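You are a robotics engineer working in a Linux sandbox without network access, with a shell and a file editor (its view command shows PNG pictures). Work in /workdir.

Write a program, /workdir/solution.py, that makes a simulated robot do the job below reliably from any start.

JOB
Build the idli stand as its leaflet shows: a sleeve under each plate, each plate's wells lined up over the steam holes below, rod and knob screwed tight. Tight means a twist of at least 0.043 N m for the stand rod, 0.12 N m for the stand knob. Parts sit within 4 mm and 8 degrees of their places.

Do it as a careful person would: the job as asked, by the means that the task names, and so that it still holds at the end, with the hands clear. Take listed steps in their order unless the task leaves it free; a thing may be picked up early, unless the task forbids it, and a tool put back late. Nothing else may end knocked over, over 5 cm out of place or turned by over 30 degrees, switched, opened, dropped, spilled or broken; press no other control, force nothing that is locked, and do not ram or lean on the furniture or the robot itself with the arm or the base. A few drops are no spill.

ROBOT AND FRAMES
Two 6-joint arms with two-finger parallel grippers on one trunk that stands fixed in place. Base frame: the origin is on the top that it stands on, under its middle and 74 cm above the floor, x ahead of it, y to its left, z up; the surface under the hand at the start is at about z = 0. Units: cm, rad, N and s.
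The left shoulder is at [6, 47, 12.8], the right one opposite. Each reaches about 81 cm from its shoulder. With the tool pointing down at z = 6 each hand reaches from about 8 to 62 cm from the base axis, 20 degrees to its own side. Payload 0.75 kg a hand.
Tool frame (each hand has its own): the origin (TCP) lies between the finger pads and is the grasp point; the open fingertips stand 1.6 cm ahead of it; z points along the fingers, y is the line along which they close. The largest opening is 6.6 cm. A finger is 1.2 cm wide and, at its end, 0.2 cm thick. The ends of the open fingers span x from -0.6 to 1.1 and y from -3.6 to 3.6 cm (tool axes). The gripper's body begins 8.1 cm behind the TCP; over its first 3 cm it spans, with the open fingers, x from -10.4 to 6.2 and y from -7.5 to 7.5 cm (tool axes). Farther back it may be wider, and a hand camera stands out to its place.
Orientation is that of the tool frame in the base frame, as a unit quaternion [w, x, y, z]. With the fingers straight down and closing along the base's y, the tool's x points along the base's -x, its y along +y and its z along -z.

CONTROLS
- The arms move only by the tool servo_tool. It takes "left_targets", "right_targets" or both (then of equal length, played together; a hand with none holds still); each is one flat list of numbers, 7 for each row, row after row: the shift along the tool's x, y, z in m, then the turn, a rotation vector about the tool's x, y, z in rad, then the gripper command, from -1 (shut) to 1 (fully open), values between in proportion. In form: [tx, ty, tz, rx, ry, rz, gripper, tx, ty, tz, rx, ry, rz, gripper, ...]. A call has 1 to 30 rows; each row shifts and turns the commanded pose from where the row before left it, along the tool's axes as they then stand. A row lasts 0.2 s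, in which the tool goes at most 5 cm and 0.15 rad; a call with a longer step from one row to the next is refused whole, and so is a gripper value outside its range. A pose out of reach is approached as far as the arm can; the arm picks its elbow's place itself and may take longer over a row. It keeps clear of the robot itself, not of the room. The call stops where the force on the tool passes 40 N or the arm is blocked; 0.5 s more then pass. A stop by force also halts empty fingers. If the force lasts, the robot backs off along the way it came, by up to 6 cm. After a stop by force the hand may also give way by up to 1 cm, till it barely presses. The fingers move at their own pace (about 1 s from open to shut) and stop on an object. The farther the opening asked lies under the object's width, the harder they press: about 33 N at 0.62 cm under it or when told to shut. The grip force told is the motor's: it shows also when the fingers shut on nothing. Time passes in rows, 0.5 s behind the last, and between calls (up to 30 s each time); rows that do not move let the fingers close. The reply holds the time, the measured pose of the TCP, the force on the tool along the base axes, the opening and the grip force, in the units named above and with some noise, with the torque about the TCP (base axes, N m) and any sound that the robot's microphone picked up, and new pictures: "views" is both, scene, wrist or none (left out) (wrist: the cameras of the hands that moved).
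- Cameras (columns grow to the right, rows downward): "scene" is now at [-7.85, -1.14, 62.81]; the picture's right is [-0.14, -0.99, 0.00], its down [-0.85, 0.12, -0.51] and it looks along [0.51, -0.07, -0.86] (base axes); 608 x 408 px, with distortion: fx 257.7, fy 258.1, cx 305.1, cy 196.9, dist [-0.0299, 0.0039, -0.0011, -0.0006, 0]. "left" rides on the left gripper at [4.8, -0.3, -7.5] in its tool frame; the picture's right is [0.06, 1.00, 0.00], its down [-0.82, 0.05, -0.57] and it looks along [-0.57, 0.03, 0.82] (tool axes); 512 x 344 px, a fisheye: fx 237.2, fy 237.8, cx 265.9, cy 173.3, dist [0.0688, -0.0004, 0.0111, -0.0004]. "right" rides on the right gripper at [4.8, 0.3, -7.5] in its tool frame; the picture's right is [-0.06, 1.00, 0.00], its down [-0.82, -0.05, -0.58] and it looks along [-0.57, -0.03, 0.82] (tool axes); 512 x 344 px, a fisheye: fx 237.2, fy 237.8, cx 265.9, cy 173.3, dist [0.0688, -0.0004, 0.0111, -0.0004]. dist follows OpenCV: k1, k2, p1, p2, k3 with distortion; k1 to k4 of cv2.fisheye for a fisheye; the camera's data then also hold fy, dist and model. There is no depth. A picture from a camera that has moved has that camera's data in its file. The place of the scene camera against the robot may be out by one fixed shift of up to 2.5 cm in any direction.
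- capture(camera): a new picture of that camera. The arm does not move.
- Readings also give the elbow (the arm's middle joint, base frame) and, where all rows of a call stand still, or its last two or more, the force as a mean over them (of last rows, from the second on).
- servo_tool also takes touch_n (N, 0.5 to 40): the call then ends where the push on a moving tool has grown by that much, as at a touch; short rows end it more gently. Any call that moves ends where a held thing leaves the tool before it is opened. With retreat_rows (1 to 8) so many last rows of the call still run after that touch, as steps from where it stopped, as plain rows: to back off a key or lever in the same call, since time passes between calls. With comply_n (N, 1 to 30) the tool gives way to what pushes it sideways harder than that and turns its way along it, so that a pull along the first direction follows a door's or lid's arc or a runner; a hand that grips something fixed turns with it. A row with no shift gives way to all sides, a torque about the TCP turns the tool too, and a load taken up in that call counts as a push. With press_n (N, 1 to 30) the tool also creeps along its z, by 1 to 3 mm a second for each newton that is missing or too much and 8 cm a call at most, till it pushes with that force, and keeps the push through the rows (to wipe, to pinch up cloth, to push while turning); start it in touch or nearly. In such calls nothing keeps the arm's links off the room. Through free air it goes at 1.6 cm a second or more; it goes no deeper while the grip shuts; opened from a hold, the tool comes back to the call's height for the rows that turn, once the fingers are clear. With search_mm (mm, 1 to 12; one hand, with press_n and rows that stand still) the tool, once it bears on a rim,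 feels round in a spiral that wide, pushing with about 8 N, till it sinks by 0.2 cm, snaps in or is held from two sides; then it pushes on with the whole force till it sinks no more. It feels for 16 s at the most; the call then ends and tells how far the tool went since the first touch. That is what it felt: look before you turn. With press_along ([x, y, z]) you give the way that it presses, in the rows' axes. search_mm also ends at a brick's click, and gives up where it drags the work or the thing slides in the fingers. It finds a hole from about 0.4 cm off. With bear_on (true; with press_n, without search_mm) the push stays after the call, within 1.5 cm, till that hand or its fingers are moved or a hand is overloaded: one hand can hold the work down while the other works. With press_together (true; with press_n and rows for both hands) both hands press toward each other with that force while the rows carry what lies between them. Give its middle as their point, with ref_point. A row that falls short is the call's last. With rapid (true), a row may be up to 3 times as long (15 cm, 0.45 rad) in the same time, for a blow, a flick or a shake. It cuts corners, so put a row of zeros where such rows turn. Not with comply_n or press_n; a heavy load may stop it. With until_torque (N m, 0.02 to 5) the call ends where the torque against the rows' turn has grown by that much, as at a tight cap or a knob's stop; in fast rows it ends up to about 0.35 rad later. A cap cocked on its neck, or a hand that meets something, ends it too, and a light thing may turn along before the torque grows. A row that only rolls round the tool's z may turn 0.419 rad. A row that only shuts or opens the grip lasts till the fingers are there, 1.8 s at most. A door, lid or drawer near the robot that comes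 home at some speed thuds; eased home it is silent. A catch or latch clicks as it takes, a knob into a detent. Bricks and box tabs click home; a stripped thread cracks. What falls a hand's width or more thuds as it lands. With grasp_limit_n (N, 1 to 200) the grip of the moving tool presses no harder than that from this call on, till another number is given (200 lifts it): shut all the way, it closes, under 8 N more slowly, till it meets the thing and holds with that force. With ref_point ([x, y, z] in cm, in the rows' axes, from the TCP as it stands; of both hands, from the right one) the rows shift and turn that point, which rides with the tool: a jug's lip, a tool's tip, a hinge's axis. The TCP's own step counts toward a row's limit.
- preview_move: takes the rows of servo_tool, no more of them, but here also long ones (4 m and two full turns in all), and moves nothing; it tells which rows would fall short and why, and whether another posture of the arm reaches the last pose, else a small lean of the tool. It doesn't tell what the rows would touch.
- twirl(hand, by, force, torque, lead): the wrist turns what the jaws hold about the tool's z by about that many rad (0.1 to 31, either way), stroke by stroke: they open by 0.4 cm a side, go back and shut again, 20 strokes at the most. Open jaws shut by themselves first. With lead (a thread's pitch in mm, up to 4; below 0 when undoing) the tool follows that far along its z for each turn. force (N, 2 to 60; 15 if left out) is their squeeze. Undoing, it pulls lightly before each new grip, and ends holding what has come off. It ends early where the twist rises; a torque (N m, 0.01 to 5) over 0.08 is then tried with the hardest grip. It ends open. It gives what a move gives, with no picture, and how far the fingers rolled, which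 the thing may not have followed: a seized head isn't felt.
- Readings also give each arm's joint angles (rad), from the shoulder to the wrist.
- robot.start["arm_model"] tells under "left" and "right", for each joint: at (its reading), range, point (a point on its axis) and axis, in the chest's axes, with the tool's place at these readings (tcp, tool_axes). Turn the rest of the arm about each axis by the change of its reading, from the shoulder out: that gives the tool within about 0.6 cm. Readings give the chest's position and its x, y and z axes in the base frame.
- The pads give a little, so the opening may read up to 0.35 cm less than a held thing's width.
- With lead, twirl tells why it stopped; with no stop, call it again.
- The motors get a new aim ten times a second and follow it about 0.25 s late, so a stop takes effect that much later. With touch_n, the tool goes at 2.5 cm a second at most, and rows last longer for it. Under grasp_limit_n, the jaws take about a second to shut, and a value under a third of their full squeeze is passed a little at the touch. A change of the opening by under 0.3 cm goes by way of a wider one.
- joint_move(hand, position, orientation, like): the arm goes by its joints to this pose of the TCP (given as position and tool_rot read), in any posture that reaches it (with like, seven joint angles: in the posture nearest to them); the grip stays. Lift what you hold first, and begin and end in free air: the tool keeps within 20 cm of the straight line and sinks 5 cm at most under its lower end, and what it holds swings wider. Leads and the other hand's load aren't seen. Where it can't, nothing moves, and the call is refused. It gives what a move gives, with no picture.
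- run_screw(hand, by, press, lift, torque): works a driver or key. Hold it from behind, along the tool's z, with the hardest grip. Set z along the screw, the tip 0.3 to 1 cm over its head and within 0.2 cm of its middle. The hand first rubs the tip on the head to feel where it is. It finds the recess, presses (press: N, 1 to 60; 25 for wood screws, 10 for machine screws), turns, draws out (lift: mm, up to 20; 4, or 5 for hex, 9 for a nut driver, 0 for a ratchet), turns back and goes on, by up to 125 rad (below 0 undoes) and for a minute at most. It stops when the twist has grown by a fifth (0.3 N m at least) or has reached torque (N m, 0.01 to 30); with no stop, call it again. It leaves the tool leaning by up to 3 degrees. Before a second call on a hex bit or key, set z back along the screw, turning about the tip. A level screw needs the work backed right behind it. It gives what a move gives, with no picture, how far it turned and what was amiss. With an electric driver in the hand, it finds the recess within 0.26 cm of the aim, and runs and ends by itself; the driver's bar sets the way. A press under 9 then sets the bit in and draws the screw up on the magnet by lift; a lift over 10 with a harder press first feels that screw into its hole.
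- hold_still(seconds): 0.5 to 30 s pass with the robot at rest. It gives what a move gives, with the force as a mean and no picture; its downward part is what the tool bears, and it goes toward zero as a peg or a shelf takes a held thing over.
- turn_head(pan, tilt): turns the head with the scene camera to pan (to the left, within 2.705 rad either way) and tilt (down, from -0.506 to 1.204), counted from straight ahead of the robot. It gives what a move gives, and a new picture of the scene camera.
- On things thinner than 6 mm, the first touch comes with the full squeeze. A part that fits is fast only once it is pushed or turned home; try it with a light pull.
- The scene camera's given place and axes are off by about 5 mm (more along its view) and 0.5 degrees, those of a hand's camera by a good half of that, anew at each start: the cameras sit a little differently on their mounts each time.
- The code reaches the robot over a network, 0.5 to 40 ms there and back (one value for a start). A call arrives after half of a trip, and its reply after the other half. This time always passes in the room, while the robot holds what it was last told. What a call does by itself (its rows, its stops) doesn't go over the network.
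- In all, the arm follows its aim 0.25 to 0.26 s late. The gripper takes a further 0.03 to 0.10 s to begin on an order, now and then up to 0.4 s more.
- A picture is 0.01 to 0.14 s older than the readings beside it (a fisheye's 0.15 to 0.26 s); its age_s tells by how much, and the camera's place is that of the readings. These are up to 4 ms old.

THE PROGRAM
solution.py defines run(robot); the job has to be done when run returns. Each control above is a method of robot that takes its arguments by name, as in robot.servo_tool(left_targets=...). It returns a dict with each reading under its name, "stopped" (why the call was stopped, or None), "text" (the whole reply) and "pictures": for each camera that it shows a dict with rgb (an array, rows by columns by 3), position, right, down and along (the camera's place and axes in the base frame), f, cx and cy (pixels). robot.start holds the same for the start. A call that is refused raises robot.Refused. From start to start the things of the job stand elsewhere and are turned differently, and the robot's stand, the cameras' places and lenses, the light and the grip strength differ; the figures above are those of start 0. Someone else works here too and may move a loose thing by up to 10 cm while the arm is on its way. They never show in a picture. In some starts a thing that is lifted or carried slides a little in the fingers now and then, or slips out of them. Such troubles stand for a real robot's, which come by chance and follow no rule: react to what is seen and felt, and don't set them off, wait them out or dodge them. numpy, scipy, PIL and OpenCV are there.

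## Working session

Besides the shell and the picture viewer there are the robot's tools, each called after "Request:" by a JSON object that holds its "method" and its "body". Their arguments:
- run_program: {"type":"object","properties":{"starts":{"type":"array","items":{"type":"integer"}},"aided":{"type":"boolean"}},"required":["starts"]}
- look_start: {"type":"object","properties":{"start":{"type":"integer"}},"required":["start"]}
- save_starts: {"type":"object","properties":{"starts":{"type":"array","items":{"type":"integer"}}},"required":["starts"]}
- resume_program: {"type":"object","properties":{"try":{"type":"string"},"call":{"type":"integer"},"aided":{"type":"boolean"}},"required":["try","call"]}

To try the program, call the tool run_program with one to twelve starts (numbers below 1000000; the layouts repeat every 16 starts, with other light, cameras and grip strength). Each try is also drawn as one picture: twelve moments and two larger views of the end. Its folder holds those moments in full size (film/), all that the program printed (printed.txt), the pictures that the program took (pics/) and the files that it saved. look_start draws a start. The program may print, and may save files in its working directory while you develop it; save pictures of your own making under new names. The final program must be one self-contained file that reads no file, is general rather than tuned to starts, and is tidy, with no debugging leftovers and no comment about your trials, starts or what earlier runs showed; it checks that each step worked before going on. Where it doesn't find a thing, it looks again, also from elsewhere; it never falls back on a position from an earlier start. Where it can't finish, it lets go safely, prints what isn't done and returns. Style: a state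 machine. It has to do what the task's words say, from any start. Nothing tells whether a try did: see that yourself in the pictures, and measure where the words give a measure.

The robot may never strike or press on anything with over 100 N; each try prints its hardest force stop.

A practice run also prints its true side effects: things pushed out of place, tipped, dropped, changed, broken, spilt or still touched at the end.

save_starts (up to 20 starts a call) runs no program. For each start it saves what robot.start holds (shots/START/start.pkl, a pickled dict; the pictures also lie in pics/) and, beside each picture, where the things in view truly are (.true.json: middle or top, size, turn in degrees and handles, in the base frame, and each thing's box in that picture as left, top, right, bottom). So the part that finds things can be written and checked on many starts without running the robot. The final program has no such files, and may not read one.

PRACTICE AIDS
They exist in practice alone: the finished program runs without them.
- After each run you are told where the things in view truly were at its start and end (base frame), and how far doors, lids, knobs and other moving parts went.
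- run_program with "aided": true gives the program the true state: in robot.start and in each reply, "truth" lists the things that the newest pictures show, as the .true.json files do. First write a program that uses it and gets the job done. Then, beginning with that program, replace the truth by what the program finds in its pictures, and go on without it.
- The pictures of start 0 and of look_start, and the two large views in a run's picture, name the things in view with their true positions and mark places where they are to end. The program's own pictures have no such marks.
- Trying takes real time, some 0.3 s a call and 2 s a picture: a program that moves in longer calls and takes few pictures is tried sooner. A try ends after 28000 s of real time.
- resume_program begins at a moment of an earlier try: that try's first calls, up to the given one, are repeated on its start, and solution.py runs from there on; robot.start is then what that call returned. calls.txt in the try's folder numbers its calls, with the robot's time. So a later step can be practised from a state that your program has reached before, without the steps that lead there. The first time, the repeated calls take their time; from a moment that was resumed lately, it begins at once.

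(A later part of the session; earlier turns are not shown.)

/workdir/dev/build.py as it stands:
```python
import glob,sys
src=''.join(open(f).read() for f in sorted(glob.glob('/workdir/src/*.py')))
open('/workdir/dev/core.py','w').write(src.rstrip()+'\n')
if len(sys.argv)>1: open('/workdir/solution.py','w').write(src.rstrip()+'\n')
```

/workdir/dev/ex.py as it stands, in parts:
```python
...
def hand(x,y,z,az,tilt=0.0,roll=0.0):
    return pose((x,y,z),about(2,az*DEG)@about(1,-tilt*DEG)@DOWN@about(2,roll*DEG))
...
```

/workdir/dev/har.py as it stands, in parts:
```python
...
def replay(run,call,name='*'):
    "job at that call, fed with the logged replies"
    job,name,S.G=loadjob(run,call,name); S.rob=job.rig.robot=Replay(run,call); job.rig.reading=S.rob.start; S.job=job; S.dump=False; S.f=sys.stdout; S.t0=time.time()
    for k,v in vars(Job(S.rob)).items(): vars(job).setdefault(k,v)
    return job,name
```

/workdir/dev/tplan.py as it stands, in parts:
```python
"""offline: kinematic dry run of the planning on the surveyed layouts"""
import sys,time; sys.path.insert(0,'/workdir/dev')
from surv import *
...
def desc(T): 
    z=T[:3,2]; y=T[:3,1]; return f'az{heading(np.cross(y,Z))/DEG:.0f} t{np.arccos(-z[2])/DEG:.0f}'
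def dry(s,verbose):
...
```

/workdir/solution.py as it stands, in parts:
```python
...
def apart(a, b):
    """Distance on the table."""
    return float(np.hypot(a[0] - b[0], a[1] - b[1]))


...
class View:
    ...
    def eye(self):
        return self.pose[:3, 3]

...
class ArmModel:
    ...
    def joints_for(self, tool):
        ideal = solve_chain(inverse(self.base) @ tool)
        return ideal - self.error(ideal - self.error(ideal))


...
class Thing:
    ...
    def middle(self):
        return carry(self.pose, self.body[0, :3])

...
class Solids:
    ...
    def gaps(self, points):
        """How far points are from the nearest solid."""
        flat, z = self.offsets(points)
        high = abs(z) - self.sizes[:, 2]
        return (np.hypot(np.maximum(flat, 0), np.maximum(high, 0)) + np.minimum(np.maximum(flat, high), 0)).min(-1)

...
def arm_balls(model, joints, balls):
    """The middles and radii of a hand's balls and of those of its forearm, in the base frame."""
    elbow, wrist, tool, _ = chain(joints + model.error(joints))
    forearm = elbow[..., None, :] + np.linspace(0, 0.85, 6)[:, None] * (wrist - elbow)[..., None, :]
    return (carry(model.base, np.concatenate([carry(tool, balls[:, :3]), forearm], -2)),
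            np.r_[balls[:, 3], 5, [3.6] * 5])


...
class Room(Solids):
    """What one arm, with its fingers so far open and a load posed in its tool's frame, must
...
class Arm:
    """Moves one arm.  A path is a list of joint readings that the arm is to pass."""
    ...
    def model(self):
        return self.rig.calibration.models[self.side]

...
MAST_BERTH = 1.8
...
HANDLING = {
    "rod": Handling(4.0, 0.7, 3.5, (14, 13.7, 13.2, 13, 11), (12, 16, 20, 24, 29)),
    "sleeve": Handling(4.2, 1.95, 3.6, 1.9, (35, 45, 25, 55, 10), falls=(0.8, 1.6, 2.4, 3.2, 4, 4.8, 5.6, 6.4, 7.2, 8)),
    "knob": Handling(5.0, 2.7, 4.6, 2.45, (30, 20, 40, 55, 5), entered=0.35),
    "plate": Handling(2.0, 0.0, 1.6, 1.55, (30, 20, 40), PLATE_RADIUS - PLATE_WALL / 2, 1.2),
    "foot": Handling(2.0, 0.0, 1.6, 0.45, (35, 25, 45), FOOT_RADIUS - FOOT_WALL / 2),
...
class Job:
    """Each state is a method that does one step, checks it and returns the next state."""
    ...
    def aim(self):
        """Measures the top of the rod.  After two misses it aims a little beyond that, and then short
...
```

```bash
cd /workdir; grep -n " knob \[" runs/043_*/trace.txt | head -4 | cut -c1-160; c=$(grep "== aim" runs/044_*/trace.txt | sed -n 3p | awk '{print $1}'); cd dev; OMP_NUM_THREADS=1 timeout 100 python3 - $c <<'E'
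import sys; sys.path.insert(0,'/workdir/dev')
from har import *
for m in (0,2,3):
    job,name=replay(44,int(sys.argv[1]),'aim'); job.misses=m
    print(m,job.aim().__name__,job.top,job.seat[:3,3])
E
OMP_NUM_THREADS=1 python3 - <<'E'
import sys; sys.argv=sys.argv[:1]+['q']
from tplan import *
old=Job.plan
def plan(job):
    r=old(job)
    if r==job.pick and job.part.small and apart(job.part.middle,0*Z)<13:
        a=job.hand.arm; room=Room(a,[Thing("mast",np.eye(4))],HANDLING[job.part.kind].opening); m,rad=arm_balls(a.model,a.model.joints_for(job.grip),room.balls)
        print('n',len(job.bench.stack),job.part.kind,job.part.middle.round(1),a.side,desc(job.grip),'gap %.2f'%(room.gaps(m)-rad).min())
    return r
Job.plan=plan
for s in (9,7,11): dry(s,False)
E
cd ..; python3 dev/build.py x; diff /tmp/final_0638.py solution.py
```

```text
844: 536    left knob [ 8.72 -0.15  1.59] az-135 t30 
848: 539     inspect knob [ 8.73 -0.51  1.5 ] 
852: 541     inspect knob [ 8.65 -0.27  1.58] 
860: 546     held knob [ 8.43 -0.23  8.91] tilt 0.6 yaw 29.7 w 2.67 
0 thread [28.27 -5.75 21.73] [28.27 -5.75  4.93]
2 thread [28.27 -5.53 21.73] [28.27 -5.53  4.93]
3 thread [28.27 -5.97 21.73] [28.27 -5.97  4.93]
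   rod az60 t12 az60 t12
n 3 sleeve [ 8.6 -2.5  1.4] left az-165 t35 gap 2.09
   10 pR az-60 t30>az75 t30 f0.0 1 3!1.1 1 [[-10,2,-2,0],[-8,10,-2,-40],[-6,-2,1,40],[-12,6,-2,-20]] 2 chk139 1
L9 14 shift4.0 d41.7 rR sL8 pL sL5 pR sL2 pL sR pL sR pR sR pR kR K0.6 1 2 2 1 9s
   rod az-45 t16 az-60 t16
n 13 knob [ 8.1 -0.2  1.6] right az135 t30 gap 0.61
L7 14 shift4.0 d49.2 rL sR8 pL sL5 pR sL2 pL sR pL sL pR sL pR kR K1.5 1 2 2 1 8s
   rod az-60 t12 az-75 t12
n 13 knob [ 4.1 -9.4  1.6] right az120 t30 gap 4.35
L11 14 shift0.0 d45.2 rL sR8 pR sL5 pL sR2 pR sR pL sL pR sR pL kR K0.7 1 2 2 1 8s
1254a1255
>         self.balked = []                # poses of the tool from which the robot would not go on
1301a1303,1304
>                 if "out of reach" in stop:
>                     self.balked.append(self.tool)
1402a1406
> MAST_BERTH = 1.8
1483c1487,1488
<     their costs.  After a failure chance has a say, so that it is not repeated."""
---
>     their costs.  The robot keeps a berth of its own round its mast, and a grip at which it has balked
>     is not tried again.  After any failure chance has a say, so that it is not repeated."""
1488a1494,1498
>     by_mast = Solids([Thing("mast", np.eye(4))]).gaps(carry(tools, room.balls[:, :3])) - room.balls[:, 3]
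>     cost += 15 * np.maximum(MAST_BERTH - by_mast.min(1), 0)
>     for balked in arm.balked:
>         unlike = norm(nudge_of(inverse(balked) @ tools) * [4, 4, 4, 0.1, 0.1, 0.1], axis=1)
>         cost += np.where(unlike < 0.5, np.inf, 8 * np.exp(-unlike ** 2))
1813c1823
<         if fit.quality > 0.5:
---
>         if fit.quality > 0.33:
2196c2206,2207
<         urgent = part.small and distance < 13 or part.askew or part.middle[2] - part.depth > BOARD[2] + 0.3
---
>         hemmed_in = part.small and min(distance, apart(part.middle, 0 * Z)) < 13
>         urgent = hemmed_in or part.askew or part.middle[2] - part.depth > BOARD[2] + 0.3
2384a2396,2397
>         """Measures the top of the rod.  After two misses it aims a little beyond that, and then short
>         of it, since the camera is least sure of how far off the load is."""
2386c2399,2401
<         self.top = self.hand.find_rod_top(raised(self.choose_seat(), 3.5))
---
>         entering = self.choose_seat()
>         beyond = {3: 0.22, 4: -0.22}.get(self.misses, 0) * np.cross(entering[:3, 1], Z)
>         self.top = self.hand.find_rod_top(raised(entering, 3.5)) + beyond
```

```bash
cd /workdir; cp solution.py /tmp/final_0817.py
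```

```text
(no output)
```

Request:
{"method": "run_program", "body": {"starts": [41]}}

```text
start 41: the program ran to its end; ended at 922 s after 624 calls; force stops 0; side effects: none; picture: runs/051_start41/film.png
truly, at the start (base frame, cm): idli stand foot middle [26.3, -13.8, 0.9], turned -98.0 degrees; spacer sleeve middle [19.1, -1.7, 1.4], turned 21.0 degrees; idli plate middle [23.4, 9.0, 1.2], turned -90.0 degrees; spacer sleeve middle [8.6, -2.4, 1.4], turned -24.0 degrees; idli plate middle [28.8, -36.9, 1.2], turned 97.0 degrees; spacer sleeve middle [10.1, -16.8, 1.4], turned -154.0 degrees; idli plate middle [22.4, 31.8, 1.2], turned 143.0 degrees; spacer sleeve middle [42.2, -6.7, 2.4], turned 75.0 degrees; idli plate middle [15.6, -63.7, 1.2], turned 60.0 degrees; spacer sleeve middle [15.8, -24.7, 1.4], turned -103.0 degrees; idli plate middle [47.8, 23.0, 1.2], turned 138.0 degrees; spacer sleeve middle [35.7, 2.0, 1.4], turned -79.0 degrees; idli plate middle [51.0, -44.5, 1.2], turned 75.0 degrees; stand rod middle [38.5, -5.4, 11.6], turned -90.0 degrees; stand knob middle [37.0, -25.1, 1.6], turned 176.0 degrees; sleeve holder middle [38.7, -12.5, 2.0], turned -90.0 degrees
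truly, at the end (base frame, cm): idli stand foot middle [25.3, -8.6, 0.9], turned -110.0 degrees; idli plate middle [25.4, -8.6, 4.6], turned -42.0 degrees; idli plate middle [25.4, -8.6, 7.7], turned 18.0 degrees; spacer sleeve middle [25.3, -8.6, 15.6], turned 130.0 degrees; idli plate middle [25.4, -8.5, 13.9], turned 141.0 degrees; idli plate middle [25.3, -8.6, 20.1], turned -102.0 degrees; idli plate middle [25.3, -8.5, 10.8], turned 77.0 degrees; idli plate middle [25.2, -8.6, 17.0], turned 78.0 degrees; stand rod middle [25.3, -8.6, 11.2], turned -83.0 degrees; stand knob middle [25.3, -8.6, 22.2], turned 152.0 degrees; sleeve holder middle [38.2, -12.2, 2.0], turned -88.0 degrees
The idli stand is built.
```

View /workdir/runs/051_start41/film.png

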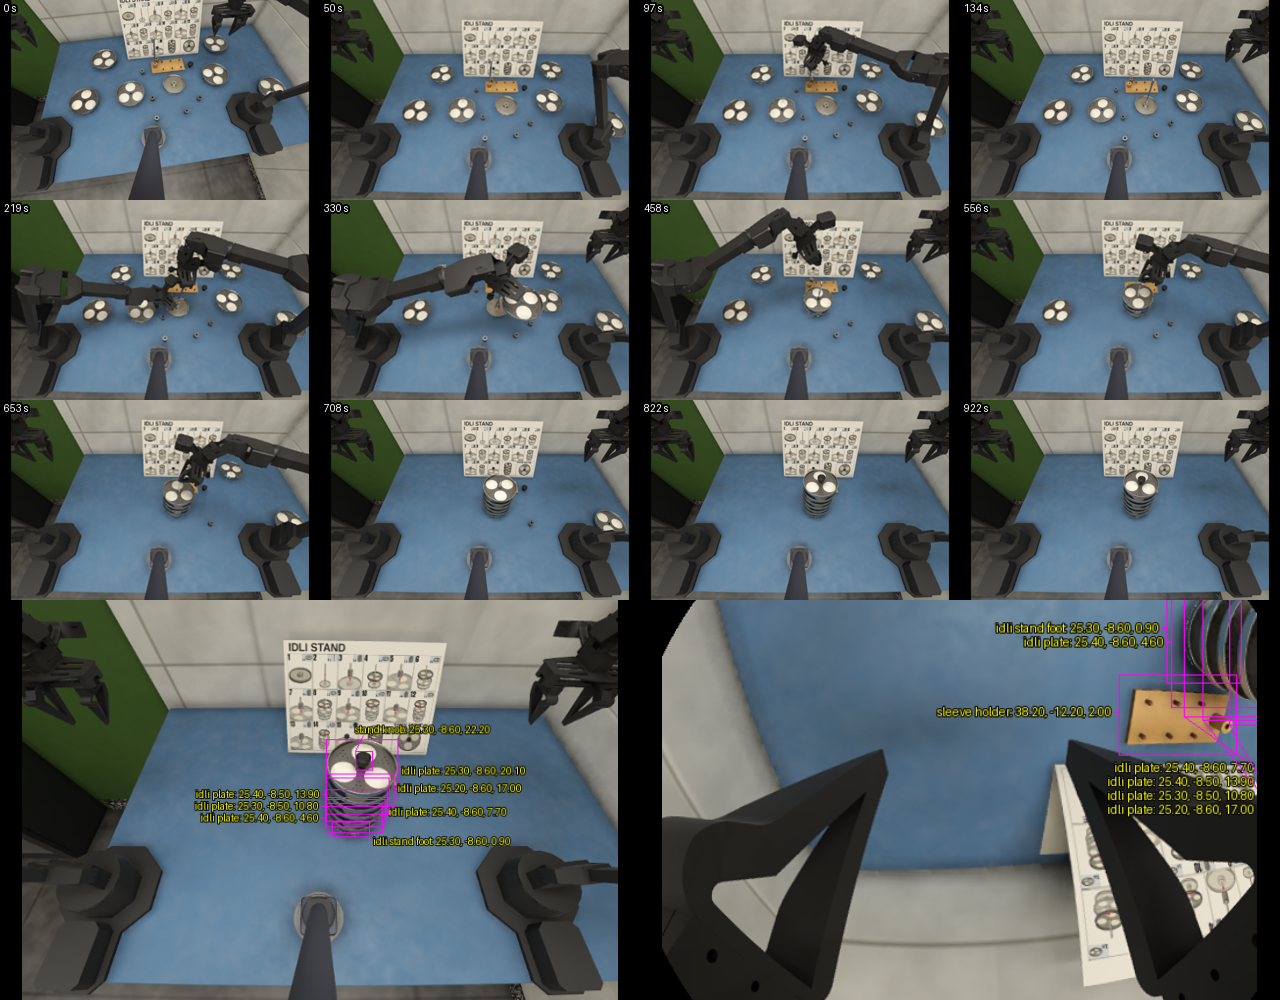

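```bash
cd /workdir; cmp solution.py runs/051_start41/solution.py && echo "solution.py is the file that just ran"; grep -n -i "truth\|pickle\|open(\|sys\.\|start [0-9]\|run [0-9]" solution.py; grep -n "print(" solution.py
```

```text
solution.py is the file that just ran
2039:                print(f"{state.__name__}: {trouble}")
2538:        print("The idli stand is built.")
2547:        print("Not done:", ", ".join(left))
```

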